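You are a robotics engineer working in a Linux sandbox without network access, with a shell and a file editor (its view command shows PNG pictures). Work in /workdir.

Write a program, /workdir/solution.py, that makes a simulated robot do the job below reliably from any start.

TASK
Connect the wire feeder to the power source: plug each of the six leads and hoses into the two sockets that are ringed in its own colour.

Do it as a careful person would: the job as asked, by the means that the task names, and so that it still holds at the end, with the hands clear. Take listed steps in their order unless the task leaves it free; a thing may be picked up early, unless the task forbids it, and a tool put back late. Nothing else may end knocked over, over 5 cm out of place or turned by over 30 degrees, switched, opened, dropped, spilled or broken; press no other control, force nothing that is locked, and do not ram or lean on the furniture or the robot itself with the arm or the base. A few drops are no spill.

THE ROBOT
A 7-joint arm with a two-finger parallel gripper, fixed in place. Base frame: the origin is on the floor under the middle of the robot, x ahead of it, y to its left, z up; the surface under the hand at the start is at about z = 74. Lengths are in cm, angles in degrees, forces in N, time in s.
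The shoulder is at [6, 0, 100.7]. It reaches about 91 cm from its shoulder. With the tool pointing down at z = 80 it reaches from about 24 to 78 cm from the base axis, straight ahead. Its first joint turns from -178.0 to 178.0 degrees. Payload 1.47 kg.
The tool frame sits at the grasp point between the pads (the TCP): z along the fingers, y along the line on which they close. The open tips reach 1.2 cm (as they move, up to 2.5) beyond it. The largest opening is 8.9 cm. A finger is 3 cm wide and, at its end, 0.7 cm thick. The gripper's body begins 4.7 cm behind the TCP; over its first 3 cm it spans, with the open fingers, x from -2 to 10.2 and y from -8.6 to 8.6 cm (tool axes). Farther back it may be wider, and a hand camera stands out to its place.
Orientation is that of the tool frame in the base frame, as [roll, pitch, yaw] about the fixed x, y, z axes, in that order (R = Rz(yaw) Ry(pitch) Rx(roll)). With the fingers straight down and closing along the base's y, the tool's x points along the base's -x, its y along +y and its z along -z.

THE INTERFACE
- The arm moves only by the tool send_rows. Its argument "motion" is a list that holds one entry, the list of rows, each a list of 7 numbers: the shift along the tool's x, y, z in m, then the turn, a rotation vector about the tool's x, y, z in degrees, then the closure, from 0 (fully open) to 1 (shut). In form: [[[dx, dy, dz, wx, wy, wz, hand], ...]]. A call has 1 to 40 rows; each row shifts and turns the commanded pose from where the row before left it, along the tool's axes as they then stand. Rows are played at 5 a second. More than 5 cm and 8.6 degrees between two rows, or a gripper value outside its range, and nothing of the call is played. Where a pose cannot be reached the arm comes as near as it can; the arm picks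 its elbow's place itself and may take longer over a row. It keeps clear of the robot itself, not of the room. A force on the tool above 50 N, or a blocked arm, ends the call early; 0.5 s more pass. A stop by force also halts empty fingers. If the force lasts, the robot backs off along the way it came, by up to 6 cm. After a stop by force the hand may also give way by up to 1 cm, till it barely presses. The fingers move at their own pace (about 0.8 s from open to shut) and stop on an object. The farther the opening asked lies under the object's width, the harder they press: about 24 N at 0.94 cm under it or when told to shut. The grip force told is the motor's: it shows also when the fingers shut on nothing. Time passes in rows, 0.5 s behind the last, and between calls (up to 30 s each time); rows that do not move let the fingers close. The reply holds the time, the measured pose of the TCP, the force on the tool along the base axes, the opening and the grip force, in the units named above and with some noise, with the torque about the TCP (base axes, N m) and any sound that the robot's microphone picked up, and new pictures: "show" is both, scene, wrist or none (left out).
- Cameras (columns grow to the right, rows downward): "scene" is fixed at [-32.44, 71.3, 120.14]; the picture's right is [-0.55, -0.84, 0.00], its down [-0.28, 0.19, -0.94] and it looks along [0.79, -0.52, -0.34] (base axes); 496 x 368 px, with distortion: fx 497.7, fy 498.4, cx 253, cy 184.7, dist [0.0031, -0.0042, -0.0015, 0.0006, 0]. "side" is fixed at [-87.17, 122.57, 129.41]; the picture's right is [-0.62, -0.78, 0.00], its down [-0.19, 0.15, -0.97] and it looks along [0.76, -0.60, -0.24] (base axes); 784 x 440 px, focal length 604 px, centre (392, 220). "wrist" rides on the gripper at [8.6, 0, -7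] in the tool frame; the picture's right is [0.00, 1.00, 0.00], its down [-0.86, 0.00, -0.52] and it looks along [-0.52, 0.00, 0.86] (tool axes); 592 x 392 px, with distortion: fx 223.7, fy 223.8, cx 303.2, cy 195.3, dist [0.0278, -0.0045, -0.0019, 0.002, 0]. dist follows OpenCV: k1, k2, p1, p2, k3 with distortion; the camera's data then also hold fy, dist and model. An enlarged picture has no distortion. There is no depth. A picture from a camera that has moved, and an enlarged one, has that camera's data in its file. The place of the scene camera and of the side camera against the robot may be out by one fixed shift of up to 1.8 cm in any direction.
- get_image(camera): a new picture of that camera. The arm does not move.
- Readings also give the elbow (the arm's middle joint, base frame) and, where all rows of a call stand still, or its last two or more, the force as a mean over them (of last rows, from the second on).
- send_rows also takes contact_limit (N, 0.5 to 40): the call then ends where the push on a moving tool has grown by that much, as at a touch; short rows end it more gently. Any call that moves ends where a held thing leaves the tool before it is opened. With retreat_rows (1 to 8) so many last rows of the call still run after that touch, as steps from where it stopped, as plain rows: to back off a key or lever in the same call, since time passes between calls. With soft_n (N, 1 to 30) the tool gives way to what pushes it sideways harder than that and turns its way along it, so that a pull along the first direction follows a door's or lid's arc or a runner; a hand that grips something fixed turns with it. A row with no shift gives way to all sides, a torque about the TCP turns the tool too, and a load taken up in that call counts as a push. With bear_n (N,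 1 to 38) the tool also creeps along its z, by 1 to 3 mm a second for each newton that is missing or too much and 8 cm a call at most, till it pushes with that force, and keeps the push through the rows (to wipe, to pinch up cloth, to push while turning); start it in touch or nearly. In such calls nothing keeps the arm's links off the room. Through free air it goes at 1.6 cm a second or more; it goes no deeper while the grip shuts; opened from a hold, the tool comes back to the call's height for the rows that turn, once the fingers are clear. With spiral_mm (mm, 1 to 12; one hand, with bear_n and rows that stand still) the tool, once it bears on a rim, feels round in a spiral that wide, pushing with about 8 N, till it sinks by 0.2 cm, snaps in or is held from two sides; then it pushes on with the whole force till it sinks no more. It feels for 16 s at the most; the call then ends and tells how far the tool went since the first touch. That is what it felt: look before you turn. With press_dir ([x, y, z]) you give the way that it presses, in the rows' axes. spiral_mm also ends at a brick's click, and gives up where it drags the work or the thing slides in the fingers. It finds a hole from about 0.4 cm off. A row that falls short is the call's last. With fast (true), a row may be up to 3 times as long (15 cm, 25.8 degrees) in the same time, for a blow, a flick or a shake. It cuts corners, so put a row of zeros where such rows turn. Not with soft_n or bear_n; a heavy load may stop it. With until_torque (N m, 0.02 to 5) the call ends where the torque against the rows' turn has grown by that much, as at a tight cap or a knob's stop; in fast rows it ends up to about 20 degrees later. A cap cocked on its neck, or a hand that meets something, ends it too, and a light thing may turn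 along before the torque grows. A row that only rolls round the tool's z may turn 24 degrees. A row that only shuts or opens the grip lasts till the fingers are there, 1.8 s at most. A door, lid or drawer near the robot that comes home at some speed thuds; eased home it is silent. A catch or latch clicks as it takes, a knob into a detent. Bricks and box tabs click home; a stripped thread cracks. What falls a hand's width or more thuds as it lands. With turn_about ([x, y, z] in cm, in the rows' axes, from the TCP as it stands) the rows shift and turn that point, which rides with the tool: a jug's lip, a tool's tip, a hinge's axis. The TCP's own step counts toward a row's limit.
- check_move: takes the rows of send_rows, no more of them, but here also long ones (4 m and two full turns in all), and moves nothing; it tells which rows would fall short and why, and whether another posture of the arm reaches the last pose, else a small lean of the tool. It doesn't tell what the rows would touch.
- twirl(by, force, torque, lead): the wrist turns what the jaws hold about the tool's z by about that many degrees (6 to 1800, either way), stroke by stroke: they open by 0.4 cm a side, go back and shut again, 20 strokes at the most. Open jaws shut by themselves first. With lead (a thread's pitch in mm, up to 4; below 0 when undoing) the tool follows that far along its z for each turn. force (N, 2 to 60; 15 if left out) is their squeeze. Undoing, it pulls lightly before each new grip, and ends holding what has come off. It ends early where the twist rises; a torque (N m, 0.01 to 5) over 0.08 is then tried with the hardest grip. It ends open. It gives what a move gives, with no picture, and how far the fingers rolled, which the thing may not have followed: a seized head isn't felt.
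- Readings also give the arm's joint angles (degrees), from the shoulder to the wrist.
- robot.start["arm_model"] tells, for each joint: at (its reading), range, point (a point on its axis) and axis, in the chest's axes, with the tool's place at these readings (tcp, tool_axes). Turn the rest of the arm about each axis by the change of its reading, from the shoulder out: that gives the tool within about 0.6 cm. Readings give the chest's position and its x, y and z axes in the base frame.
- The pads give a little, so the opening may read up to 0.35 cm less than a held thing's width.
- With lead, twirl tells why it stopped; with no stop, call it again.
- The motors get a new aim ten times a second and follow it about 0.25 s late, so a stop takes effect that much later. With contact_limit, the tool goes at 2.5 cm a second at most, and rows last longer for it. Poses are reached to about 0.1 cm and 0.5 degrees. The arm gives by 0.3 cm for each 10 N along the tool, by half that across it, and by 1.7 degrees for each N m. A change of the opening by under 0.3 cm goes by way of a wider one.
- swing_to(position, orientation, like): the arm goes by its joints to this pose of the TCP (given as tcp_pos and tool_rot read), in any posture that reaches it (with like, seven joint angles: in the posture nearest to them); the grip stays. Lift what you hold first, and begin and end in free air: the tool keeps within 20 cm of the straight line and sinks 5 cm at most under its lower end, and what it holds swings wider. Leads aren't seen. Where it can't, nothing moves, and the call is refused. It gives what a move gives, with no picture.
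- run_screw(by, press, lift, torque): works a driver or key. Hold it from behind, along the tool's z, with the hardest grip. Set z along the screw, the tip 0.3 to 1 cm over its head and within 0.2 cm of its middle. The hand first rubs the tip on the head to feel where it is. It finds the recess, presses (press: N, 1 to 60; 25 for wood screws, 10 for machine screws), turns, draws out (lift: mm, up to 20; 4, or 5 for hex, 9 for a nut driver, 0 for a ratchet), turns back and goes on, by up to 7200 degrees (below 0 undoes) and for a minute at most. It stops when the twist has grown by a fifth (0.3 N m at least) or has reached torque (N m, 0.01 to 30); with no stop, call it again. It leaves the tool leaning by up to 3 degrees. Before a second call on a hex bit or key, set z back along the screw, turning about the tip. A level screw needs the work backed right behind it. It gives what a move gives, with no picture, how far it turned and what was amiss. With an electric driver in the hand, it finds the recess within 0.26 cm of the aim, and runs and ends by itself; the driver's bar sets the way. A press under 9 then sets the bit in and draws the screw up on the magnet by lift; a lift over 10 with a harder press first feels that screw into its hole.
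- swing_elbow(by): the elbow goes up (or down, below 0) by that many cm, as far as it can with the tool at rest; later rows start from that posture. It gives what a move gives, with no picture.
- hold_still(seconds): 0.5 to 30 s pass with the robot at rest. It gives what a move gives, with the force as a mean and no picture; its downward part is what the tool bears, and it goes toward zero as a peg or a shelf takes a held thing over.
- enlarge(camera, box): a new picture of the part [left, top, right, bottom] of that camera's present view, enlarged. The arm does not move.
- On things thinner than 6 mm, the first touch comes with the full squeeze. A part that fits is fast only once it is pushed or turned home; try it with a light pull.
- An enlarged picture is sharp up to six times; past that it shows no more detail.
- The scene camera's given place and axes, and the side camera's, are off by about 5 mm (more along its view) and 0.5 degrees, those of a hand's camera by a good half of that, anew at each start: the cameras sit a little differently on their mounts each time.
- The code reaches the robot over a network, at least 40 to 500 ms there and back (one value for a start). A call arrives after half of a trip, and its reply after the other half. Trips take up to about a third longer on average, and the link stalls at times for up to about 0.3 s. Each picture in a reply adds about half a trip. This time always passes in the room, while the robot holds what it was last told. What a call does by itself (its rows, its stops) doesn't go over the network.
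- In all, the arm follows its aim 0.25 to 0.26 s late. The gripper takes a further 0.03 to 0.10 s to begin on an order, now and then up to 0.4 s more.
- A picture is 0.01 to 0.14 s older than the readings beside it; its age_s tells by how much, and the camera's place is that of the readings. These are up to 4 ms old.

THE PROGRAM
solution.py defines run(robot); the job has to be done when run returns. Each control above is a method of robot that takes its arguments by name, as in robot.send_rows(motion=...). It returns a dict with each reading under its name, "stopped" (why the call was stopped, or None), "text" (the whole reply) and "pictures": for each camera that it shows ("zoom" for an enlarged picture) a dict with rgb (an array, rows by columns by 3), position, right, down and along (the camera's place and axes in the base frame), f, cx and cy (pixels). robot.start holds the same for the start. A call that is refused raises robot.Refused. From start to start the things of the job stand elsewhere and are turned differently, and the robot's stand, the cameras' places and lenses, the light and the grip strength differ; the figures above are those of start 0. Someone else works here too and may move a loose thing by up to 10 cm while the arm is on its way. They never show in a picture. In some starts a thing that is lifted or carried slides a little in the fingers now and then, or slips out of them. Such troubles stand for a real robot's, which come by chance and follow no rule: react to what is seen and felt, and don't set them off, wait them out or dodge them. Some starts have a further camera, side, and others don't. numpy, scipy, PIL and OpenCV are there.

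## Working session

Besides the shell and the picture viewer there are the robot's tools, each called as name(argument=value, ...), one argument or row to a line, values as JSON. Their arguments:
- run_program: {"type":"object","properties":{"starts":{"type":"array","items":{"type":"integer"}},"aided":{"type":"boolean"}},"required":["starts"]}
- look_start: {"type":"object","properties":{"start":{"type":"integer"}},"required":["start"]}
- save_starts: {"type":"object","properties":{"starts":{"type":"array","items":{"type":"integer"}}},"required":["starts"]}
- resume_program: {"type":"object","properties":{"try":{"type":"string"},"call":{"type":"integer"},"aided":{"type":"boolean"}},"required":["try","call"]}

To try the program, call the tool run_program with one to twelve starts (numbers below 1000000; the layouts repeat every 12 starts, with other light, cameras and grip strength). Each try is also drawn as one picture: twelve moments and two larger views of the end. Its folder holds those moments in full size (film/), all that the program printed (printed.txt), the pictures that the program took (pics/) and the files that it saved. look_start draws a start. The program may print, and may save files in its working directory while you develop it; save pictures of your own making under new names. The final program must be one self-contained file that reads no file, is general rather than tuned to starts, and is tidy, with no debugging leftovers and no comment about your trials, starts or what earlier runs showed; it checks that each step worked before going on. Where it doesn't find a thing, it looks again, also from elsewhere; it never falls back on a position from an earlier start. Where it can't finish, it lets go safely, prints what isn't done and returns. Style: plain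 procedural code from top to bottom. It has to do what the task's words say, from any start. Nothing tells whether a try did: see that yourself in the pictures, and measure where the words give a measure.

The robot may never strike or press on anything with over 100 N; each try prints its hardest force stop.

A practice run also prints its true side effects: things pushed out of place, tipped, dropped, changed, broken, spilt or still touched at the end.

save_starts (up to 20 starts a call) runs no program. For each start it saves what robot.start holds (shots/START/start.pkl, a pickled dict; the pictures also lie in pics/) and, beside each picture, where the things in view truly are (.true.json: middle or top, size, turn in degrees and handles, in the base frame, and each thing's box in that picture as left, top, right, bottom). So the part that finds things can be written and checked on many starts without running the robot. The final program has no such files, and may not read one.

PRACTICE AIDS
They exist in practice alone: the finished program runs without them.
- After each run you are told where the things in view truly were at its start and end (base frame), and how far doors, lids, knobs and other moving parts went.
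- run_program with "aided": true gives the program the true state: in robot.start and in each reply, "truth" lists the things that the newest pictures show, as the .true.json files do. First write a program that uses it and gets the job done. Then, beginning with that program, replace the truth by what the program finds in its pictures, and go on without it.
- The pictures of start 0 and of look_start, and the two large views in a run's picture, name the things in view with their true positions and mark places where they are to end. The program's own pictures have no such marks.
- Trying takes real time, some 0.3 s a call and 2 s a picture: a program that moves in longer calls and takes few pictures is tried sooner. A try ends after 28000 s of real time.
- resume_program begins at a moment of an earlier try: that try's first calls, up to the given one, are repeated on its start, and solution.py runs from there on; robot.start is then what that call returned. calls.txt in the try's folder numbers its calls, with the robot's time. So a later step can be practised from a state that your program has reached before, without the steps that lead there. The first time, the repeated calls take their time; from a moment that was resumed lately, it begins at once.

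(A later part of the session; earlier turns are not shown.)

```bash
cd /workdir && cat src/e_plugs.py src/f_survey.py
```

```text
# ---------------------------------------------------------------- finding plugs

def seated_plug(unit, colour, gap):
    """A plug as it sits in this unit's socket of its colour, with its body this far off the panel."""
    middle = socket_of(unit, colour) - (BODY_HALF_LENGTH + gap) * level(unit.heading)
    return SimpleNamespace(colour=colour, middle=middle, axis=level(unit.heading))


def loose_things(view):
    """Keep in the view's maps only what may be a loose lead: not the hand, the labels or the seated plugs."""
    position, axes = view.hand
    hidden = covered_by(view, [position + part @ axes.T for part in hand_parts(view.opening)[:10]], view.lens[0, 0] / 60.0)
    corners = np.array(list(itertools.product((-1.0, 1.0), repeat=3))).T
    for unit in S.units:
        for colour, left in zip(unit.colours, SLOTS):
            label = on_unit(unit, 1.25 + 0.8 * corners[0], left + 2.3 * corners[1], LEDGE_HEIGHT - SOCKET_HEIGHT)
            for name in (colour, "brass"):
                view.maps[name][covered_by(view, [label], 1)] = 0.0
            if colour in unit.filled:
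                hidden |= covered_by(view, [on_unit(unit, 2.5 * corners[0] - 2.5, left + corners[1], corners[2])], 1)
    for fit in view.maps.values():
        fit[hidden] = 0.0
    view.maps["seen"] = (~hidden).astype(np.float32)
    return view


def plan_of(view, around, half_size, height, scale):
    """The view's maps redrawn from above, for things at this height over the bench or a ledge."""
    steps = np.arange(-half_size * scale, half_size * scale + 1) / scale
    points = np.stack(np.broadcast_arrays(around[0] + steps[None, :], around[1] + steps[:, None], 0.0), axis=-1)
    points[..., 2] = floor_under(points) + height
    pixels = project(view, points).astype(np.float32)
    usable = ~hidden_by_units(view, points) & (np.linalg.norm((points - view.place)[..., :2], axis=-1) < 1.3 * (view.place[2] - points[..., 2]))
    blur = max(0.1, 0.4 * view.lens[0, 0] / (view.place[2] - S.table) / scale)
    maps = {name: cv2.remap(cv2.GaussianBlur(fit, (0, 0), blur), pixels[..., 0], pixels[..., 1], cv2.INTER_LINEAR) * usable
            for name, fit in view.maps.items()}
    on_ledge = points[..., 2] > S.table + LEDGE_HEIGHT
    maps["bare"] = np.where(on_ledge, maps["seen"] - np.max([maps[colour] for colour in COLOURS[1:]], axis=0), maps["wood"])
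    return points, maps


def find_plugs(view, colours, around, half_size):
    """Plugs of these colours that lie within half_size of a point, by matching their shape from above."""
    scale = 4
    points, maps = plan_of(view, around, half_size, BODY_RADIUS, scale)
    x, y = np.meshgrid(*[np.arange(-4 * scale, 4 * scale + 1) / scale] * 2)
    headings = np.arange(0.0, 360.0, 12.0)
    scores = {colour: [] for colour in colours}
    for heading in headings:
        along, across = x * level(heading)[0] + y * level(heading)[1], np.abs(y * level(heading)[0] - x * level(heading)[1])

        def mean_in(name, rear, front, inner, outer):
            zone = ((along >= rear) & (along <= front) & (across >= inner) & (across <= outer)).astype(np.float32)
            return cv2.filter2D(maps[name], -1, zone / zone.sum(), borderType=cv2.BORDER_CONSTANT)

        pin = np.minimum(1.3 * (mean_in("brass", 2.0, 3.1, 0.0, 0.35) - 0.7 * mean_in("brass", 2.2, 3.4, 0.9, 1.4)), 1.0)
        boot = np.minimum(1.3 * mean_in("black", -2.8, -2.0, 0.0, 0.35), 1.0)
        for colour in colours:
            body = mean_in(colour, -1.6, 1.6, 0.0, 0.75) - 0.5 * mean_in(colour, -1.8, 2.6, 1.2, 1.8)
            scores[colour].append(ramp(body, 0.3, 0.95) * (0.4 + 0.35 * pin + 0.25 * boot if colour != "black" else 0.15 + 0.7 * pin + 0.15 * boot))
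    plugs = []
    on_bench = ramp(cv2.blur(maps["bare"], (8 * scale + 1, 8 * scale + 1)), 0.05, 0.2)
    for colour in colours:
        best, turn = on_bench * np.max(scores[colour], axis=0), np.argmax(scores[colour], axis=0)
        for _ in range(4):
            cell = np.unravel_index(np.argmax(best), best.shape)
            if best[cell] > 0.25:
                plugs.append(SimpleNamespace(colour=colour, middle=points[cell].copy(), axis=level(headings[turn[cell]]), score=float(best[cell])))
            best[np.linalg.norm((points - points[cell])[..., :2], axis=-1) < 1.7] = 0.0
    return plugs


def find_lead(view, colour):
    """Stretches of this colour's lead that lie with room for a finger on either side."""
    scale = 5
    points, maps = plan_of(view, view.place, 26.0, 0.4, scale)
    x, y = np.meshgrid(*[np.arange(-3 * scale, 3 * scale + 1) / scale] * 2)
    headings = np.arange(0.0, 180.0, 10.0)
    scores = []
    for heading in headings:
        along, across = np.abs(x * level(heading)[0] + y * level(heading)[1]), np.abs(y * level(heading)[0] - x * level(heading)[1])
        lead, beside = (along <= 1.6) & (across <= 0.2), (along <= 1.6) & (across >= 0.7) & (across <= 1.5)
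        scores.append(ramp(cv2.filter2D(maps[colour], -1, lead / lead.sum() - beside / beside.sum()), 0.2, 0.8)
                      * ramp(cv2.filter2D(maps["bare"], -1, beside / beside.sum()), 0.55, 0.95))
    best, turn = np.max(scores, axis=0), np.argmax(scores, axis=0)
    stretches = []
    while best.max() > 0.5 and len(stretches) < 150:
        cell = np.unravel_index(np.argmax(best), best.shape)
        stretches.append(SimpleNamespace(middle=points[cell] + (BODY_RADIUS - 0.4) * UP, axis=level(headings[turn[cell]]), score=float(best[cell])))
        best[np.linalg.norm((points - points[cell])[..., :2], axis=-1) < 0.9] = 0.0
    return stretches


def outline_fit(view, fit, middle, axis, half_length, radius, ends, widths, sides=True):
    """How sharply a map falls off across the outline of a cylinder; ends tells which of its ends count."""
    pixels = []
    for grow in np.r_[-widths, widths]:
        sight = middle - view.place
        side = unit_vector(np.cross(axis, sight))
        away = np.cross(side, axis)
        spread = (radius + grow) / np.sqrt(1.0 - (radius / (sight @ away)) ** 2)
        along = np.linspace(-0.85, 0.85, 9)[:, None] * half_length * axis
        points = [middle + along + spread * side, middle + along - spread * side] if sides else []
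        around = np.radians(np.linspace(-60.0, 60.0, 8))[:, None]
        for end in ends:
            face = middle + end * (half_length + grow) * axis
            outward = -np.sign(end * (face - view.place) @ axis) * away
            points.append(face + 0.9 * radius * (np.sin(around) * side + np.cos(around) * outward))
        pixels.append(np.vstack(points))
    values = sample(fit, project(view, np.array(pixels)))
    return values[:len(widths)].mean() - values[len(widths):].mean()


def plug_fit(views, plug, widths):
    """How well the outlines of a plug's body and pin agree with the views, up to 1."""
    half_pin = PIN_LENGTH[plug.colour] / 2.0
    pin = plug.middle + (BODY_HALF_LENGTH + half_pin) * plug.axis
    return np.mean([0.7 * outline_fit(view, view.maps[plug.colour], plug.middle, plug.axis, BODY_HALF_LENGTH, BODY_RADIUS, (-1, 1), widths)
                    + 0.3 * outline_fit(view, view.maps["brass"], pin, plug.axis, half_pin, PIN_RADIUS[plug.colour], (1,), widths)
                    for view in views])


def refine_plug(views, plug):
    """The lying plug's place and heading that agree best with views from two sides."""
    def posed(values):
        return SimpleNamespace(colour=plug.colour, middle=plug.middle + values[:3], axis=level(heading_of(plug.axis) + 20.0 * values[3]))

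    values = np.zeros(4)
    for widths, size in ((np.array([0.12, 0.35]), 0.4), (np.array([0.04, 0.1, 0.18]), 0.12)):
        result = optimize.minimize(lambda v: 0.02 * v[2] ** 2 - plug_fit(views, posed(v), widths), values, method="Nelder-Mead",
                                   options=dict(initial_simplex=values + np.vstack([np.zeros(4), size * np.eye(4)]), xatol=0.01, fatol=0.002))
        values = result.x
    found = posed(values)
    found.middle[2] += np.clip(floor_under(found.middle[None])[0] + BODY_RADIUS - found.middle[2], -0.5, 0.5)
    found.score = -float(result.fun)
    return found


def plug_outlines(view, plug, spin):
    """The outlines of a plug's body and pin in a view, as convex polygons."""
    side = unit_vector(np.cross(UP, plug.axis))
    end, corner = BODY_HALF_LENGTH, BODY_RADIUS / np.cos(np.pi / 8.0)
    tip, pin = end + PIN_LENGTH[plug.colour], PIN_RADIUS[plug.colour]
    outlines = []
    for count, sections in ((8, ((-end, corner - CHAMFER), (CHAMFER - end, corner), (end - CHAMFER, corner), (end, corner - CHAMFER))),
                            (24, ((end, pin), (tip - CHAMFER, pin), (tip, pin - CHAMFER)))):
        around = spin + (np.arange(count)[:, None] + 0.5) * 2.0 * np.pi / count
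        spokes = np.cos(around) * side + np.sin(around) * np.cross(plug.axis, side)
        pixels = project(view, np.vstack([plug.middle + along * plug.axis + radius * spokes for along, radius in sections]))
        outlines.append(pixels[cv2.convexHull(pixels.astype(np.float32), returnPoints=False)[:, 0]])
    return outlines


def normals_of(outline):
    return unit_vector((np.roll(outline, -1, axis=0) - outline)[:, ::-1] * [1.0, -1.0])


def outside_of(outline, pixels):
    """How far each pixel lies outside a convex polygon."""
    return np.max(np.sum((pixels[:, None] - outline) * normals_of(outline), axis=-1), axis=1)


def edges_near(image, outline, reach):
    """For points all round an outline, the nearest strong edge within reach pixels, and its strength."""
    lengths = np.r_[0.0, np.cumsum(np.linalg.norm(np.roll(outline, -1, axis=0) - outline, axis=1))]
    marks = np.arange(0.0, lengths[-1], 3.0)
    sides = np.searchsorted(lengths, marks, side="right") - 1
    normals = normals_of(outline)[sides]
    points = outline[sides] + (marks - lengths[sides])[:, None] * normals[:, ::-1] * [-1.0, 1.0]
    offsets = np.arange(-reach, reach + 0.1, 0.25)
    inner, outer = (np.stack([sample(image[..., channel], points[:, None] + (offsets + way)[:, None] * normals[:, None], np.nan)
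                              for channel in range(3)], axis=-1) for way in (-1.0, 1.0))
    steps = np.nan_to_num(np.linalg.norm(outer - inner, axis=-1))
    best = np.argmax(steps * np.exp(-0.5 * (offsets / reach) ** 2), axis=1)
    return points + offsets[best, None] * normals, steps[np.arange(len(best)), best]


def fit_held_plug(view, colour, middle, lean, spin):
    """From a guess, the held plug's middle in the tool frame, its lean from the tool's x and the share of its outline that fits."""
    position, axes = view.hand
    image = cv2.GaussianBlur(np.sqrt(view.rgb.astype(np.float32) / 255.0), (0, 0), 0.8)
    priors = np.array([3.0, 10.0, 3.0, 100.0, 30.0, 10.0])    # for the shifts, the lean, the sideways slant and the spin

    def posed(values):
        axis = unit_vector(np.array([np.cos(np.radians(lean) + values[3]), values[4], np.sin(np.radians(lean) + values[3])]))
        return SimpleNamespace(colour=colour, middle=position + axes @ (middle + values[:3]), axis=axes @ axis)

    def misfit(values):
        outlines = plug_outlines(view, posed(values), spin + values[5])
        return np.r_[outside_of(outlines[0], edges[0]), outside_of(outlines[1], edges[1]), priors * values]

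    slides = np.arange(-1.5, 1.51, 0.1)[:, None] * np.array([np.cos(np.radians(lean)), 0.0, np.sin(np.radians(lean)), 0.0, 0.0, 0.0])
    values = max(slides, key=lambda slide: plug_fit([view], posed(slide), np.array([0.06, 0.2])))
    for reach in np.array([0.25, 0.18, 0.12, 0.07, 0.045, 0.045]) * view.lens[0, 0] / 12.0:
        outlines = plug_outlines(view, posed(values), spin + values[5])
        found = [edges_near(image, outline, reach) for outline in outlines]
        edges = [pixels[(strength > 0.04) & (outside_of(other, pixels) > 3.0)] for (pixels, strength), other in zip(found, outlines[::-1])]
        for _ in range(3):
            errors = misfit(values)
            slopes = np.stack([(misfit(values + 1e-3 * way) - errors) / 1e-3 for way in np.eye(6)], axis=1)
            weights = np.r_[1.0 / np.hypot(1.0, errors[:-6] / max(0.6, reach / 4.0)), np.ones(6)]
            values = values - np.linalg.lstsq(slopes * weights[:, None], errors * weights, rcond=None)[0]
    share = np.sum(np.exp(-(misfit(values)[:-6] / 0.8) ** 2)) / sum(len(pixels) for pixels, _ in found)
    return middle + values[:3] * [1.0, 0.0, 1.0], lean + float(np.degrees(values[3])), float(share)


def seat_gap(view, unit, colour):
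    """How far the plug in this socket stands off the panel; None if there is no plug of its colour."""
    gaps = np.arange(-0.3, 1.65, 0.05)
    seats = [seated_plug(unit, colour, gap) for gap in gaps]
    fits = [outline_fit(view, view.maps[colour], seat.middle, seat.axis, BODY_HALF_LENGTH, BODY_RADIUS, (-1,), np.array([0.08, 0.2]), sides=False)
            for seat in seats]
    seat = seats[int(np.argmax(fits))]
    body = seat.middle + np.linspace(-1.4, 1.0, 9)[:, None, None] * seat.axis + np.array([[-0.6], [0.0], [0.6]]) * np.cross(UP, seat.axis)
    present = max(fits) > 0.15 and sample(view.maps[colour] - view.maps["wood"], project(view, body)).mean() > 0.25
    return float(gaps[np.argmax(fits)]) if present else None


# ---------------------------------------------------------------- getting about and looking round

def room_for_hand(position, axes, opening=3.0):
    return room_from_units(position + np.vstack(hand_parts(opening)) @ axes.T, seated_plugs=True).min()


def cleared(position, angles):
    """The nearest position toward the robot where the hand, turned this way, has room and is within reach."""
    for _ in range(25):
        if room_for_hand(position, hand_axes(*angles)) < 1.5:
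            position = position - level(S.bench.heading)
        elif not in_reach(position, hand_axes(*angles)):
            position = position - level(azimuth(position))
        else:
            break
    return position


def travel(position, angles, step=4.0):
    """Go to a pose in free air by a way that keeps off the units; tells whether the hand got there."""
    for attempt in range(2):
        here = hand_angles(S.axes)
        wanted = min(1.5, room_for_hand(S.position, S.axes) - 0.2, room_for_hand(position, hand_axes(*angles)) - 0.2)
        turns = wrap(here[0] - azimuth(S.position)), wrap(angles[0] - azimuth(position))
        for detour in (0.0, 3.0, 6.0, 10.0, 15.0):
            away = -detour * level(S.bench.heading)
            stops = [(S.position + away, here), (position + away, angles), (position, angles)]
            if turns[0] * turns[1] < 0.0 and min(np.abs(turns)) > 30.0 and max(np.abs(turns)) < 150.0:
                halfway = (S.position + position) / 2.0 + away
                stops.insert(1, (halfway, (azimuth(halfway), 10.0, 0.0)))
            poses = poses_through(stops if detour else stops[1:-1], step)
            if min(room_for_hand(*pose) for pose in poses) > wanted:
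                break
        if carry(poses + poses[-1:]):
            return True
        if attempt or S.reply["stopped"] or S.closure == 1.0 or not reset_posture():
            return False


def arm_is_wound():
    """Whether the shoulder or the wrist has drifted so far from the plain posture that a joint may meet its end."""
    joints = S.reply["joint angles"]
    return abs(joints[0] - azimuth(S.position)) > 80.0 or abs(joints[4]) > 110.0 or joints[5] < -10.0


def reset_posture():
    """Bring the arm to its plain posture in the open, in front of the units."""
    side = azimuth(S.position)
    position = SHOULDER * [1.0, 1.0, 0.0] + 34.0 * level(side) + (S.table + 30.0) * UP
    move((position, hand_angles(S.axes)))
    return room_for_hand(S.position, S.axes) > 8.0 and (swing(position, (side, 0.0, 0.0))
                                                        or swing(position + 8.0 * level(side) + 12.0 * UP, (side, 45.0, 0.0)))


def go_above(point, heading, height, tilt=25.0):
    """Put the camera this high above a point, or as near to that as the units allow."""
    angles = (azimuth(point) + np.clip(wrap(heading - azimuth(point)), -140.0, 140.0), tilt, 0.0)
    position = cleared(point + height * UP - hand_axes(*angles) @ CAMERA, angles)
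    for _ in range(2):
        if arm_is_wound():
            reset_posture()
        if travel(position, angles) and not arm_is_wound():
            break


def rough_rows():
    """Rows of sockets in the pictures of the start; the hand's camera is the better judge of their distance."""
    rows = []
    for camera, picture in S.reply["pictures"].items():
        for row in find_rows(as_view(picture, measured_pose())):
            row.score *= 1.0 if camera == "wrist" else 0.9
            rows.append(row)
    return rows


def take_units(units):
    """Work with these units from now on."""
    S.units = units
    if len(units) == 2:
        S.bench = SimpleNamespace(middle=(units[0].middle + units[1].middle) / 2.0, heading=heading_of(units[0].middle - units[1].middle) - 90.0)
    elif units:
        S.bench = units[0]


def search_units(rough):
    """Look in front of the roughly placed units, then beside them, then all round, till both rows are plainly seen."""
    rows = []
    take_units(rough)
    side = -np.sign(S.reply["joint angles"][6])
    places = [(on_unit(unit, -21.0, 0.0, 0.0), unit.heading + 90.0 * side) for unit in rough[::int(side)]]
    places += [(on_unit(unit, -21.0, 22.0 * way, 0.0), unit.heading + 90.0 * way) for unit in rough for way in (1.0, -1.0)]
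    places += [(np.array([*SHOULDER[:2], S.table + SOCKET_HEIGHT]) + 35.0 * level(way), way + 90.0) for way in (90.0, 55.0, 20.0, -15.0, -50.0)]
    for point, heading in places:
        go_above(point, heading, 32.0, tilt=31.0)
        rows += find_rows(look())
        found = best_rows(rows)
        if len(found) == 2 and min(unit.score for unit in found) > 0.87:
            break
        take_units(best_rows(found + [unit for unit in rough if all(np.linalg.norm(unit.middle - row.middle) > 31.0 for row in found)]))
    take_units(found)
    return len(found) == 2


def bench_views(depth=-16.0):
    """Wide views from above, from end to end of the bench, beginning at the end that the hand faces."""
    side = np.sign(wrap(hand_angles(S.axes)[0] - S.bench.heading))
    views = []
    for along in (27.0 * side, 2.0 * side, -2.0 * side, -27.0 * side):
        go_above(on_unit(S.bench, depth, along, 0.0), S.bench.heading + 90.0 * np.sign(along), 29.0, tilt=31.0)
        views.append(look())
    return views


def panel_view(unit):
    """A view of a unit's rings from close by, with the hand rolled toward them."""
    side = 1.0 if unit is S.units[0] else -1.0
    angles = (unit.heading + 90.0 * side, 25.0, -40.0 * side)
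    travel(cleared(on_unit(unit, -12.0, -3.0 * side, 7.0), angles), angles)
    return look()


def find_units(rough):
    """Find and measure both units and note the plugs round them; tells whether that worked."""
    for depth in (-16.0, -20.0, -13.0):
        if search_units(rough):
            first, second = S.units[::int(np.sign(wrap(hand_angles(S.axes)[0] - S.bench.heading)))]
            views = [panel_view(first), *bench_views(depth), panel_view(second)]
            if measure_units(views):
                S.table = S.units[0].middle[2] - SOCKET_HEIGHT
                take_units(S.units)
                worst = 1.0
                for unit in S.units:
                    fits = np.sort([ring_colours(view, unit) for view in views], axis=0)[-2:].mean(axis=0)
                    slots, colours = optimize.linear_sum_assignment(-fits)
                    unit.colours, worst = [COLOURS[index] for index in colours], min(worst, fits[slots, colours].min())
                if worst > 0.5:
                    for view in views[1:-1]:
                        note_plugs(view)
                    return True
        rough, S.mount = S.units, np.zeros(6)
    return False


def open_sockets(colour):
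    return [unit for unit in S.units if colour not in unit.filled]


def setbacks_of(plug, way=None):
    """How often a go at this plug, in this way or in any, has left it lying about where it lies now."""
    return sum(colour == plug.colour and way in (None, used) and np.linalg.norm(place - plug.middle) < 3.0 for colour, place, used in S.setbacks)


def still_there(view, plug):
    """A noted plug's score after a view: the same if out of sight, less if something lies there, none if the place is bare."""
    ends = plug.middle + np.array([[-3.5], [0.0], [3.5]]) * plug.axis
    if (sample(view.maps["seen"], project(view, ends)).min() < 0.5 or hidden_by_units(view, ends).any()
            or np.linalg.norm((plug.middle - view.place)[:2]) > 0.75 * (view.place[2] - plug.middle[2])):
        return plug.score
    body = plug.middle + np.linspace(-1.4, 1.4, 8)[:, None, None] * plug.axis + np.array([[-0.6], [0.0], [0.6]]) * np.cross(UP, plug.axis)
    covered = sample(np.max([view.maps[colour] for colour in COLOURS], axis=0), project(view, body)).mean() > 0.65
    return plug.score - 0.25 if covered else 0.0


def note_plugs(view):
    """Bring the list of loose plugs up to date with a wide view."""
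    colours = [colour for colour in COLOURS if open_sockets(colour)]
    found, kept = find_plugs(loose_things(view), colours, view.place, 34.0), S.plugs
    for plug in found:
        plug.score -= 0.15 * setbacks_of(plug, inspect) + 0.05 * setbacks_of(plug)
    for plug in kept:
        plug.score = still_there(view, plug)
    S.plugs = []
    for plug in sorted(kept + found, key=lambda plug: -plug.score - 0.3 * (plug.score > 0.65 and any(plug is new for new in found))):
        rivals = [other for other in S.plugs if other.colour == plug.colour]
        apart = all(np.linalg.norm((other.middle - plug.middle)[:2]) > (3.0 if other.colour == plug.colour else 1.3)
                    and np.linalg.norm((other.middle - plug.middle + 2.6 * (other.axis - plug.axis))[:2]) > 0.9 for other in S.plugs)
        if plug.score > 0.4 and apart and len(rivals) < len(open_sockets(plug.colour)) and np.linalg.norm(plug.middle - SHOULDER) < 85.0:
            S.plugs.append(plug)


def forget(plug):
    S.plugs = [other for other in S.plugs if other is not plug]


def survey(depth):
    views = bench_views(depth)
    for view in views:
        note_plugs(view)
    return views


def lies_free(view, plug):
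    """Whether there is bare bench for wide open fingers on both sides of a plug."""
    along, across = np.meshgrid(np.linspace(-2.0, 1.0, 16), np.linspace(BODY_RADIUS + 0.2, 2.2, 8))
    sides = plug.middle - 0.4 * UP + along[..., None] * plug.axis + np.array([across, -across])[..., None] * np.cross(UP, plug.axis)
    return sample(view.maps["wood"], project(view, sides)).mean(axis=(1, 2)).min() > 0.95


def inspect(plug):
    """Find a noted plug again and measure it from two sides; gives it with a wide view of its surroundings, or None."""
    aside = level(heading_of(plug.axis) + 90.0)
    aside *= np.sign((on_unit(S.bench, -18.0, 0.0, 0.0) - plug.middle) @ level(S.bench.heading) * (aside @ level(S.bench.heading)) + 1e-6)
    go_above(plug.middle + 8.0 * aside - 4.0 * plug.axis, heading_of(plug.axis), 27.0)
    wide = look()
    note_plugs(wide)
    near = [other for other in S.plugs if other.colour == plug.colour and np.linalg.norm(other.middle - plug.middle) < 14.0]
    plug = min(near, key=lambda other: np.linalg.norm(other.middle - plug.middle), default=plug)
    forget(plug)
    go_above(plug.middle, heading_of(plug.axis), 20.0, tilt=GRIP_TILT)
    close = loose_things(look(at=plug.middle + 6.5 * np.array([level(heading_of(plug.axis) + turn) for turn in (0.0, 90.0, 180.0, 270.0)])))
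    found = [other for other in find_plugs(close, [plug.colour], plug.middle, 9.0)
             if other.score > 0.4 or np.linalg.norm(other.middle - plug.middle + 2.0 * (other.axis - plug.axis)) < 1.2]
    if not found:
        return None
    seen = max(found, key=lambda other: other.score)
    views = [wide, close] if np.linalg.norm(seen.middle - plug.middle) < 2.5 else [close]
    plug = refine_plug(views, seen)
    if plug.score < 0.25:
        return None
    plug.score, plug.lies_free = max(seen.score, 0.5), lies_free(close, plug)
    S.plugs.append(plug)
    return plug, wide
```

```bash
cd /workdir && cat src/g_handling.py src/h_job.py
```

```text
# ---------------------------------------------------------------- taking hold

def tips_below(tilt):
    """How far the fingers' lowest corner lies under the TCP."""
    return TIP_REACH * np.cos(np.radians(tilt)) + FINGER_HALF_WIDTH * np.sin(np.radians(abs(tilt)))


def plan_grip(plug, tilt, roll, opening, turned=False):
    """The hand's pose to grip a plug's body, as deep as the floor lets the fingers go."""
    angles = (heading_of(plug.axis) + 180.0 * turned, tilt, roll)
    axes, floor = hand_axes(*angles), floor_under(plug.middle[None])[0]
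    lift = axes @ [np.sin(np.radians(tilt)), 0.0, -np.cos(np.radians(tilt))]
    position = plug.middle - GRIP_BEHIND * tilt / GRIP_TILT * level(angles[0]) + (tips_below(tilt) - GRIP_DEPTH) * lift
    outer = opening / 2.0 + FINGER_THICKNESS
    corners = position + np.array([(x, y, TIP_REACH) for x in (-FINGER_HALF_WIDTH, FINGER_HALF_WIDTH) for y in (-outer, outer)]) @ axes.T
    rise = max(0.0, floor + 0.05 - corners[:, 2].min()) / lift[2]
    return SimpleNamespace(position=position + rise * lift, angles=angles, lift=lift, opening=opening, depth=GRIP_DEPTH - rise)


def grip_has_room(grip):
    axes = hand_axes(*grip.angles)
    return (abs(wrap(grip.angles[0] - azimuth(grip.position))) < 150.0 and in_reach(grip.position + 2.0 * grip.lift, axes)
            and min(room_for_hand(grip.position + rise * grip.lift, axes, grip.opening) for rise in (0.4, 2.0, 4.0)) > 0.3)


def hemmed_in(plug):
    """Whether another plug lies where a finger would come down."""
    for other in S.plugs:
        offsets = other.middle - plug.middle + np.linspace(-1.8, 1.8, 7)[:, None] * other.axis
        if other is not plug and np.any((np.abs(offsets @ plug.axis + 0.4) < 1.6) & (np.abs(offsets @ np.cross(UP, plug.axis)) < 2.35)):
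            return True
    return False


def grip_to_insert(plug):
    """A full grip with which the plug can go straight to its socket; None if there is no room for one."""
    for tilt, roll in itertools.product((GRIP_TILT, 30.0), (0.0, 5.0, -5.0)):
        grip = plan_grip(plug, tilt, roll, 2.9 if plug.lies_free else 2.25)
        if grip_has_room(grip):
            return grip
    return None


def upright_grip(thing, opening, most_roll):
    """A nearly upright grip on a plug or a stretch of lead, either way round and rolled as little as can be."""
    ways = sorted((False, True), key=lambda turned: abs(wrap(heading_of(thing.axis) + 180.0 * turned - azimuth(thing.middle))) > 125.0)
    for roll, side, tilt, turned in itertools.product(np.linspace(0.0, most_roll, 6), (1.0, -1.0), (0.0, 10.0, 20.0, 30.0, 40.0), ways):
        grip = plan_grip(thing, tilt, side * roll, opening, turned)
        if grip_has_room(grip):
            return grip
    return None


def grip_on_lead(view, colour, near):
    """A grip on the lead of this colour where it lies free, close to a point; None if there is no room for one."""
    stretches = [stretch for stretch in find_lead(view, colour) if np.linalg.norm(stretch.middle - near) < 14.0
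                 and all(np.linalg.norm(stretch.middle - plug.middle) > 3.6 for plug in S.plugs if plug.colour == colour)]
    for stretch in sorted(stretches, key=lambda stretch: np.linalg.norm(stretch.middle - near) / 10.0 - stretch.score):
        grip = upright_grip(stretch, 1.7, 12.0)
        if grip is not None:
            return grip
    return None


def take_hold(grip, widths):
    """Go down, shut the fingers and check that they hold a thing of the right width; if not, let go again."""
    S.closure = closure_for(grip.opening)
    if not travel(grip.position + 3.0 * grip.lift, grip.angles):
        return False
    move((grip.position, grip.angles), step=0.4, contact_limit=6.0)
    if grip.depth - (measured_pose()[0] - grip.position) @ grip.lift > -0.15:
        set_opening(0.0)
        if widths[0] < S.reply["width"] < widths[1]:
            return True
    let_go(grip.lift, grip.opening + 0.3)
    return False


def rise(way):
    """Go up to the carrying height, setting out along this way."""
    angles, first = hand_angles(S.axes), S.position + 2.5 * way
    second = first + max(0.0, S.table + CARRY_HEIGHT + 2.0 - first[2]) * UP
    return carry(poses_through([(first, angles), (cleared(second, angles), angles)], step=1.8))


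def let_go(way=UP, opening=2.9):
    set_opening(opening)
    rise(way)


def holding(least=1.4):
    return S.reply["width"] > least


def free_spot(view, colour, near, heading):
    """The nearest place to a point where a plug with this heading would lie on bare bench, with room for the hand."""
    scale = 2
    points, maps = plan_of(view, near, 20.0, 0.4, scale)
    x, y = np.meshgrid(*[np.arange(-5 * scale, 5 * scale + 1) / scale] * 2)
    zone = (np.abs(x * level(heading)[0] + y * level(heading)[1]) <= 3.5) & (np.abs(y * level(heading)[0] - x * level(heading)[1]) <= 2.5)
    free = cv2.filter2D(np.minimum(maps["wood"] + maps[colour], 1.0), -1, zone / zone.sum(), borderType=cv2.BORDER_CONSTANT)
    radius = np.linalg.norm((points - SHOULDER)[..., :2], axis=-1)
    cost = (70.0 * (1.0 - free) + np.linalg.norm((points - near)[..., :2], axis=-1) + 30.0 * (points[..., 2] > S.table + 1.0)
            + 10.0 * np.maximum(0.0, 8.5 - room_from_units(points, seated_plugs=True)) + 4.0 * np.maximum(0.0, np.abs(radius - 48.0) - 21.0))
    cost += 3.0 * np.maximum(0.0, -19.0 - in_unit(S.bench, points)[0])
    for other in S.plugs:
        if other.colour != colour:
            cost += 3.0 * np.maximum(0.0, 6.0 - np.linalg.norm(points - other.middle, axis=-1))
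            if np.linalg.norm(other.middle - near) < 4.0:
                cost += 20.0 * ((points - near) @ (other.middle - near) > 0.0)
    for unit in S.units:
        if colour in unit.filled:
            cost += 5.0 * np.maximum(0.0, np.linalg.norm(points - socket_of(unit, colour), axis=-1) - SLACK_SPAN)
    return points[np.unravel_index(np.argmin(cost), cost.shape)] * [1.0, 1.0, 0.0] + S.table * UP


def put_down(spot, heading, tilt):
    """Lay what the fingers hold on the bench at a spot, and let go."""
    angles = (heading, tilt, 0.0)
    if travel(cleared(spot + max(7.0, S.position[2] - spot[2]) * UP, angles), angles, step=2.5):
        travel(cleared(spot + (tips_below(tilt) + 2.5) * UP, angles), angles, step=2.0)
    if holding(0.15):
        shift((floor_under(S.position[None])[0] + tips_below(tilt) + 0.1 - S.position[2]) * UP, step=0.4, contact_limit=4.0)
    let_go()


def fetch(grip, widths, spot, heading):
    """Move a plug or its lead to a better place; tells whether the fingers got hold of it."""
    if not take_hold(grip, widths):
        return False
    carry(poses_through([(S.position + 4.0 * grip.lift, grip.angles)], step=1.0))
    if not holding(0.15):
        let_go()
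        return False
    put_down(spot, heading, min(grip.angles[1], 30.0))
    return True


# ---------------------------------------------------------------- plugging in

def along_plug(lean):
    """The way that a held plug points, in the tool frame."""
    return np.array([np.cos(np.radians(lean)), 0.0, np.sin(np.radians(lean))])


def measure_hold(hold):
    """Look at how the plug sits between the fingers; tells whether it can go into a socket like that."""
    position, axes = measured_pose()
    view = look(at=position + (hold.middle + np.array([[-3.0], [4.9]]) * along_plug(hold.lean)) @ axes.T)
    fits = [fit_held_plug(view, hold.colour, hold.middle, hold.lean + change, spin)
            for change, spin in itertools.product((0.0, -6.0, 6.0, -12.0, 12.0), (0.0, np.pi / 8.0))]
    hold.middle, hold.lean, share = max(fits, key=lambda fit: fit[2] - 0.012 * abs(fit[1] - hold.lean))
    ahead_of_fingers = (hold.middle - [FINGER_HALF_WIDTH, 0.0, TIP_REACH]) @ along_plug(hold.lean) + BODY_HALF_LENGTH
    return share > 0.22 and LEAST_TILT - 3.0 < hold.lean < 42.0 and ahead_of_fingers > -0.4


def pose_at_socket(unit, hold, gap):
    """The hand's pose that puts the held plug in line with its socket, its body this far off the panel."""
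    angles = (unit.heading, max(hold.lean, LEAST_TILT), 0.0)
    front = hold.middle + BODY_HALF_LENGTH * along_plug(hold.lean)
    return socket_of(unit, hold.colour) - PIN_PLAY * UP - gap * level(unit.heading) - hand_axes(*angles) @ front, angles


def gap_left(unit, hold):
    return float((pose_at_socket(unit, hold, 0.0)[0] - measured_pose()[0]) @ level(unit.heading))


def push_home(unit, hold):
    """Push the held plug into its socket; tells whether it snapped in."""
    move(pose_at_socket(unit, hold, -0.3 - PUSH / STIFFNESS), step=0.25, contact_limit=PUSH)
    return "snap" in S.reply["text"]


def feel_home(unit, hold):
    """Touch the socket's rim, feel round for the hole and push; tells whether the plug snapped in."""
    move(pose_at_socket(unit, hold, PIN_LENGTH[hold.colour] - 0.6), step=0.2, contact_limit=3.0)
    stand(5, bear_n=13.0, spiral_mm=6.0, press_dir=[float(part) for part in level(unit.heading) @ S.axes])
    S.position, S.axes = measured_pose()
    if "snap" not in S.reply["text"] and gap_left(unit, hold) < PIN_LENGTH[hold.colour] - 0.3:
        shift(2.6 * level(unit.heading), step=0.25, contact_limit=PUSH)
    return "snap" in S.reply["text"]


def grip_at_socket(unit, colour, gap):
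    """The full grip on a plug that stands this far out of its socket."""
    plug = seated_plug(unit, colour, gap)
    return plug, plan_grip(plug, GRIP_TILT, 0.0, 3.0)


def regrip_and_push(unit, hold):
    """Take a fuller grip on a plug that has entered but sticks, and push it home."""
    plug, grip = grip_at_socket(unit, hold.colour, max(gap_left(unit, hold), 0.0) + 0.3)
    set_opening(grip.opening)
    play(poses_through([(grip.position, grip.angles)] * 2, step=0.5))
    set_opening(0.0)
    if holding():
        push_home(unit, hold_on(plug))


def holds_fast(unit):
    """Pull lightly on the plug, in small steps; tells whether it stayed in."""
    inward = level(unit.heading)
    for _ in range(6):
        pull = float(np.array(S.reply["wrist_force"]) @ inward)
        if pull > 4.5:
            shift(pull / STIFFNESS * inward)
            return True
        play([(S.position - (min(7.0 - pull, 25.0) / STIFFNESS - 0.05) * inward, S.axes)] * 3)
    return False


def release(unit):
    let_go(unit_vector(UP - 0.45 * level(unit.heading)))


def insert(unit, hold):
    """Bring the held plug to its socket, push it home, try it and let go; tells whether it sits."""
    pin = PIN_LENGTH[hold.colour]
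    position, angles = pose_at_socket(unit, hold, pin + 2.5)
    travel(position + (CARRY_HEIGHT - SOCKET_HEIGHT) * UP, angles, step=2.5)
    if not (holding() and travel(position, angles, step=1.3)):
        return False
    for seat in (push_home, feel_home, feel_home):
        if not (holding() and measure_hold(hold)):
            return False
        poses = poses_through([pose_at_socket(unit, hold, pin + 0.6)], step=1.0)
        play(poses + poses[-1:])
        snapped = seat(unit, hold)
        entered = snapped or gap_left(unit, hold) < pin - 0.6
        if entered and not snapped and holding():
            regrip_and_push(unit, hold)
        if entered and holding() and holds_fast(unit):
            release(unit)
            return True
        move(pose_at_socket(unit, hold, pin + 2.5), step=0.5)
    return False


def hold_on(plug):
    """How a plug that has just been gripped sits in the hand."""
    position, axes = measured_pose()
    along = plug.axis @ axes
    return SimpleNamespace(colour=plug.colour, middle=(plug.middle - position) @ axes * [1.0, 0.0, 1.0],
                           lean=float(np.degrees(np.arctan2(along[2], along[0]))))


def reseat(unit, colour, gap):
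    """Grip a plug that stands proud of its socket and push it home."""
    plug, grip = grip_at_socket(unit, colour, gap)
    if take_hold(grip, (1.5, 2.2)):
        push_home(unit, hold_on(plug))
        release(unit)


# ---------------------------------------------------------------- the job

def other_end(plug):
    return next((other for other in S.plugs if other.colour == plug.colour and other is not plug), None)


def unit_for(plug):
    """The unit that this end of a lead goes to, chosen so that the lead gets no curl."""
    units, other = open_sockets(plug.colour), other_end(plug)
    if len(units) == 1 or other is None:
        return min(units, key=lambda unit: np.linalg.norm(socket_of(unit, plug.colour) - plug.middle))
    this, that, chord = (wrap(heading_of(way) - S.bench.heading) for way in (plug.axis, other.axis, other.middle - plug.middle))
    bend = wrap(chord - this - 180.0) + wrap(that - chord) - that + this
    return units[0] if bend > 0.0 else units[1]


def cost_of(plug):
    """The lowest goes first: plugs that seated leads would cover, and whose own lead covers or drags no other plug."""
    unit = unit_for(plug)
    cost = float(room_from_units(plug.middle[None])[0]) + 0.03 * np.linalg.norm(plug.middle - S.position)
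    cost += 12.0 * ramp(abs(in_unit(S.bench, plug.middle)[1]), 30.0, 38.0)
    for other in S.plugs:
        if other is not plug:
            depth, left, _ = in_unit(unit, other.middle)
            toward_middle = (left - socket_left(unit, plug.colour)) * (-1.0 if unit is S.units[0] else 1.0)
            cost += 14.0 * (depth > -17.0 and -5.0 < toward_middle < 13.0)
    if other_end(plug) is not None:
        cost += 0.5 * max(0.0, np.linalg.norm(socket_of(unit, plug.colour) - other_end(plug).middle) - SLACK_SPAN)
    return cost + 12.0 * setbacks_of(plug) ** 2 + 20.0 * (plug.score < 0.55)


def connect(plug, wide):
    """Take a plug to its socket; if it won't go in, lay it down again."""
    grip, unit = None if hemmed_in(plug) else grip_to_insert(plug), unit_for(plug)
    if grip is None:
        return "no room"
    if not take_hold(grip, (1.6, 2.05)):
        return "missed"
    hold, heading = hold_on(plug), heading_of(plug.axis)
    rise(grip.lift)
    if holding() and insert(unit, hold):
        unit.filled.add(plug.colour)
        forget(plug)
        return "plugged in"
    if holding(0.15):
        rise(UP)
        spot = free_spot(wide, plug.colour, plug.middle, heading)
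        put_down(spot, heading, float(np.clip(hold.lean, 10.0, 30.0)))
    else:
        spot = S.position * [1.0, 1.0, 0.0] + S.table * UP
        let_go()
    plug.middle = spot + BODY_RADIUS * UP
    return "put back"


def fetch_by_body(plug, wide):
    """Lay a plug down where it has room, pointing a way that the hand can take it from."""
    grip = None if hemmed_in(plug) and not setbacks_of(plug) else upright_grip(plug, 2.25, 29.0)
    if grip is None:
        return "no room"
    turn = wrap(heading_of(plug.axis) - azimuth(plug.middle))
    change = np.clip(turn, -115.0, 115.0) - turn
    spot = free_spot(wide, plug.colour, plug.middle, heading_of(plug.axis) + change)
    if not fetch(grip, (1.4, 2.9), spot, grip.angles[0] + change):
        return "missed"
    plug.middle, plug.axis = spot + BODY_RADIUS * UP, level(heading_of(plug.axis) + change)
    return "moved"


def fetch_by_lead(plug, wide):
    """Draw a plug that cannot be gripped into the open by its lead."""
    behind = plug.middle - 4.6 * plug.axis
    go_above(behind - 3.0 * plug.axis, heading_of(plug.axis), 21.0, tilt=GRIP_TILT)
    grip = grip_on_lead(loose_things(look()), plug.colour, behind)
    if grip is None:
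        return "no room"
    spot = free_spot(wide, plug.colour, plug.middle, heading_of(plug.axis))
    if not fetch(grip, (0.15, 1.3), spot + (grip.position - plug.middle) * [1.0, 1.0, 0.0], grip.angles[0]):
        return "missed"
    plug.middle = spot + BODY_RADIUS * UP
    return "moved"


def work_on(noted):
    """One go at a plug: plug it in, or else move it to a better place; the way least tried here comes first."""
    found = inspect(noted)
    if found is None:
        S.setbacks.append((noted.colour, noted.middle, inspect))
        return
    plug, wide = found
    place = plug.middle
    for way in sorted((connect, fetch_by_body, fetch_by_lead), key=lambda way: setbacks_of(plug, way)):
        outcome = way(plug, wide)
        if outcome != "no room":
            break
    if outcome != "plugged in":
        S.setbacks.append((plug.colour, place, insert if outcome == "put back" else way))


def missing_colours():
    """The colours with more empty sockets than loose plugs."""
    return {colour for colour in COLOURS if len(open_sockets(colour)) > sum(plug.colour == colour for plug in S.plugs)}


def draw_in(colour, views):
    """Bring the far part of a lead into the open, for a plug that hangs over the bench's edge or lies hidden."""
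    ends = [socket_of(unit, colour) for unit in S.units if colour in unit.filled] + [plug.middle for plug in S.plugs if plug.colour == colour]
    end = ends[0] if ends else S.bench.middle
    far = max((stretch for view in views for stretch in find_lead(view, colour)), key=lambda stretch: np.linalg.norm(stretch.middle - end), default=None)
    if far is None or np.linalg.norm(far.middle - end) < 15.0:
        return
    heading = min(heading_of(far.axis), heading_of(-far.axis), key=lambda way: abs(wrap(way - azimuth(far.middle))))
    go_above(far.middle, heading, 21.0, tilt=GRIP_TILT)
    grip = grip_on_lead(loose_things(look()), colour, far.middle)
    if grip is None or not take_hold(grip, (0.15, 1.3)):
        return
    span = 0.9 * np.linalg.norm(grip.position - end)
    depth, left, _ = in_unit(S.bench, end)
    side = np.sign(in_unit(S.bench, grip.position)[1] - left)
    spot = on_unit(S.bench, -10.0, np.clip(left + side * np.sqrt(max(span ** 2 - (depth + 10.0) ** 2, 0.0)), -35.0, 35.0), -SOCKET_HEIGHT)
    carry(poses_through([(S.position + 3.0 * UP, grip.angles)]))
    travel(cleared(on_unit(S.bench, -12.0, left, min(0.7 * span, 22.0)), grip.angles), grip.angles, step=2.0)
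    put_down(spot, grip.angles[0], grip.angles[1])


def socket_gaps(unit):
    """For each colour, how far the plug in this unit's socket stands off the panel; None for an empty socket."""
    gaps = {}
    for colours in (unit.colours[3:], unit.colours[:3]):
        middle = np.mean([seated_plug(unit, colour, 1.0).middle for colour in colours], axis=0)
        go_above(middle, unit.heading, 19.0, tilt=GRIP_TILT)
        view = look(at=middle + 8.0 * np.array([level(unit.heading + 90.0), level(unit.heading - 90.0)]))
        gaps.update({colour: seat_gap(view, unit, colour) for colour in colours})
    return gaps


def check_sockets():
    """Look at every socket, push home the plugs that stand proud and note which sockets are filled."""
    for unit in S.units:
        gaps = socket_gaps(unit)
        for _ in range(2):
            proud = [colour for colour, gap in gaps.items() if gap is not None and gap > SEATED_GAP]
            for colour in proud:
                reseat(unit, colour, gaps[colour])
            if proud:
                gaps = socket_gaps(unit)
        unit.filled = {colour for colour, gap in gaps.items() if gap is not None}
        unit.proud = {colour for colour in unit.filled if gaps[colour] > SEATED_GAP}


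def look_for_missing(colours, depth):
    """Look round for the missing plugs; failing that in the sockets, and then along their leads."""
    views = survey(depth)
    for colour in colours & missing_colours():
        S.searches[colour] += 1
        if S.searches[colour] == 2 and any(name == colour and way is insert for name, _, way in S.setbacks):
            check_sockets()
        elif S.searches[colour] >= 3:
            draw_in(colour, views)


def connect_all():
    """Work on the loose plugs one by one, and look round whenever one of them is missing."""
    depths = itertools.cycle((-20.0, -12.0, -16.0))
    while len(S.setbacks) < MOST_SETBACKS:
        missing = {colour for colour in missing_colours() if S.searches[colour] < MOST_SEARCHES}
        plugs = [plug for plug in S.plugs if open_sockets(plug.colour) and setbacks_of(plug) < 6]
        if missing:
            look_for_missing(missing, next(depths))
        elif plugs:
            work_on(min(plugs, key=cost_of))
        else:
            break


def run(robot):
    S.robot, S.reply, S.closure = robot, robot.start, closure_for(1.0)
    S.position, S.axes = measured_pose()
    S.mount, S.gains, S.table = np.zeros(6), np.ones(3, np.float32), 74.0
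    S.units, S.plugs, S.setbacks, S.searches = [], [], [], dict.fromkeys(COLOURS, 0)
    S.bench = SimpleNamespace(heading=azimuth(S.position))
    if not find_units(best_rows(rough_rows())):
        print("Not done: the two rows of sockets were not found, so no lead is plugged in.")
        return

    for _ in range(3):
        connect_all()
        check_sockets()
        if len(S.setbacks) >= MOST_SETBACKS or not any(open_sockets(colour) for colour in COLOURS):
            break

    go_above(on_unit(S.bench, -14.0, 0.0, 0.0), S.bench.heading, 28.0, tilt=5.0)
    for unit, name in zip(S.units, ("left", "right")):
        for colour in COLOURS:
            if colour not in unit.filled - unit.proud:
                print(f"Not done: the {colour} lead is not fully plugged into the {name} unit.")
```

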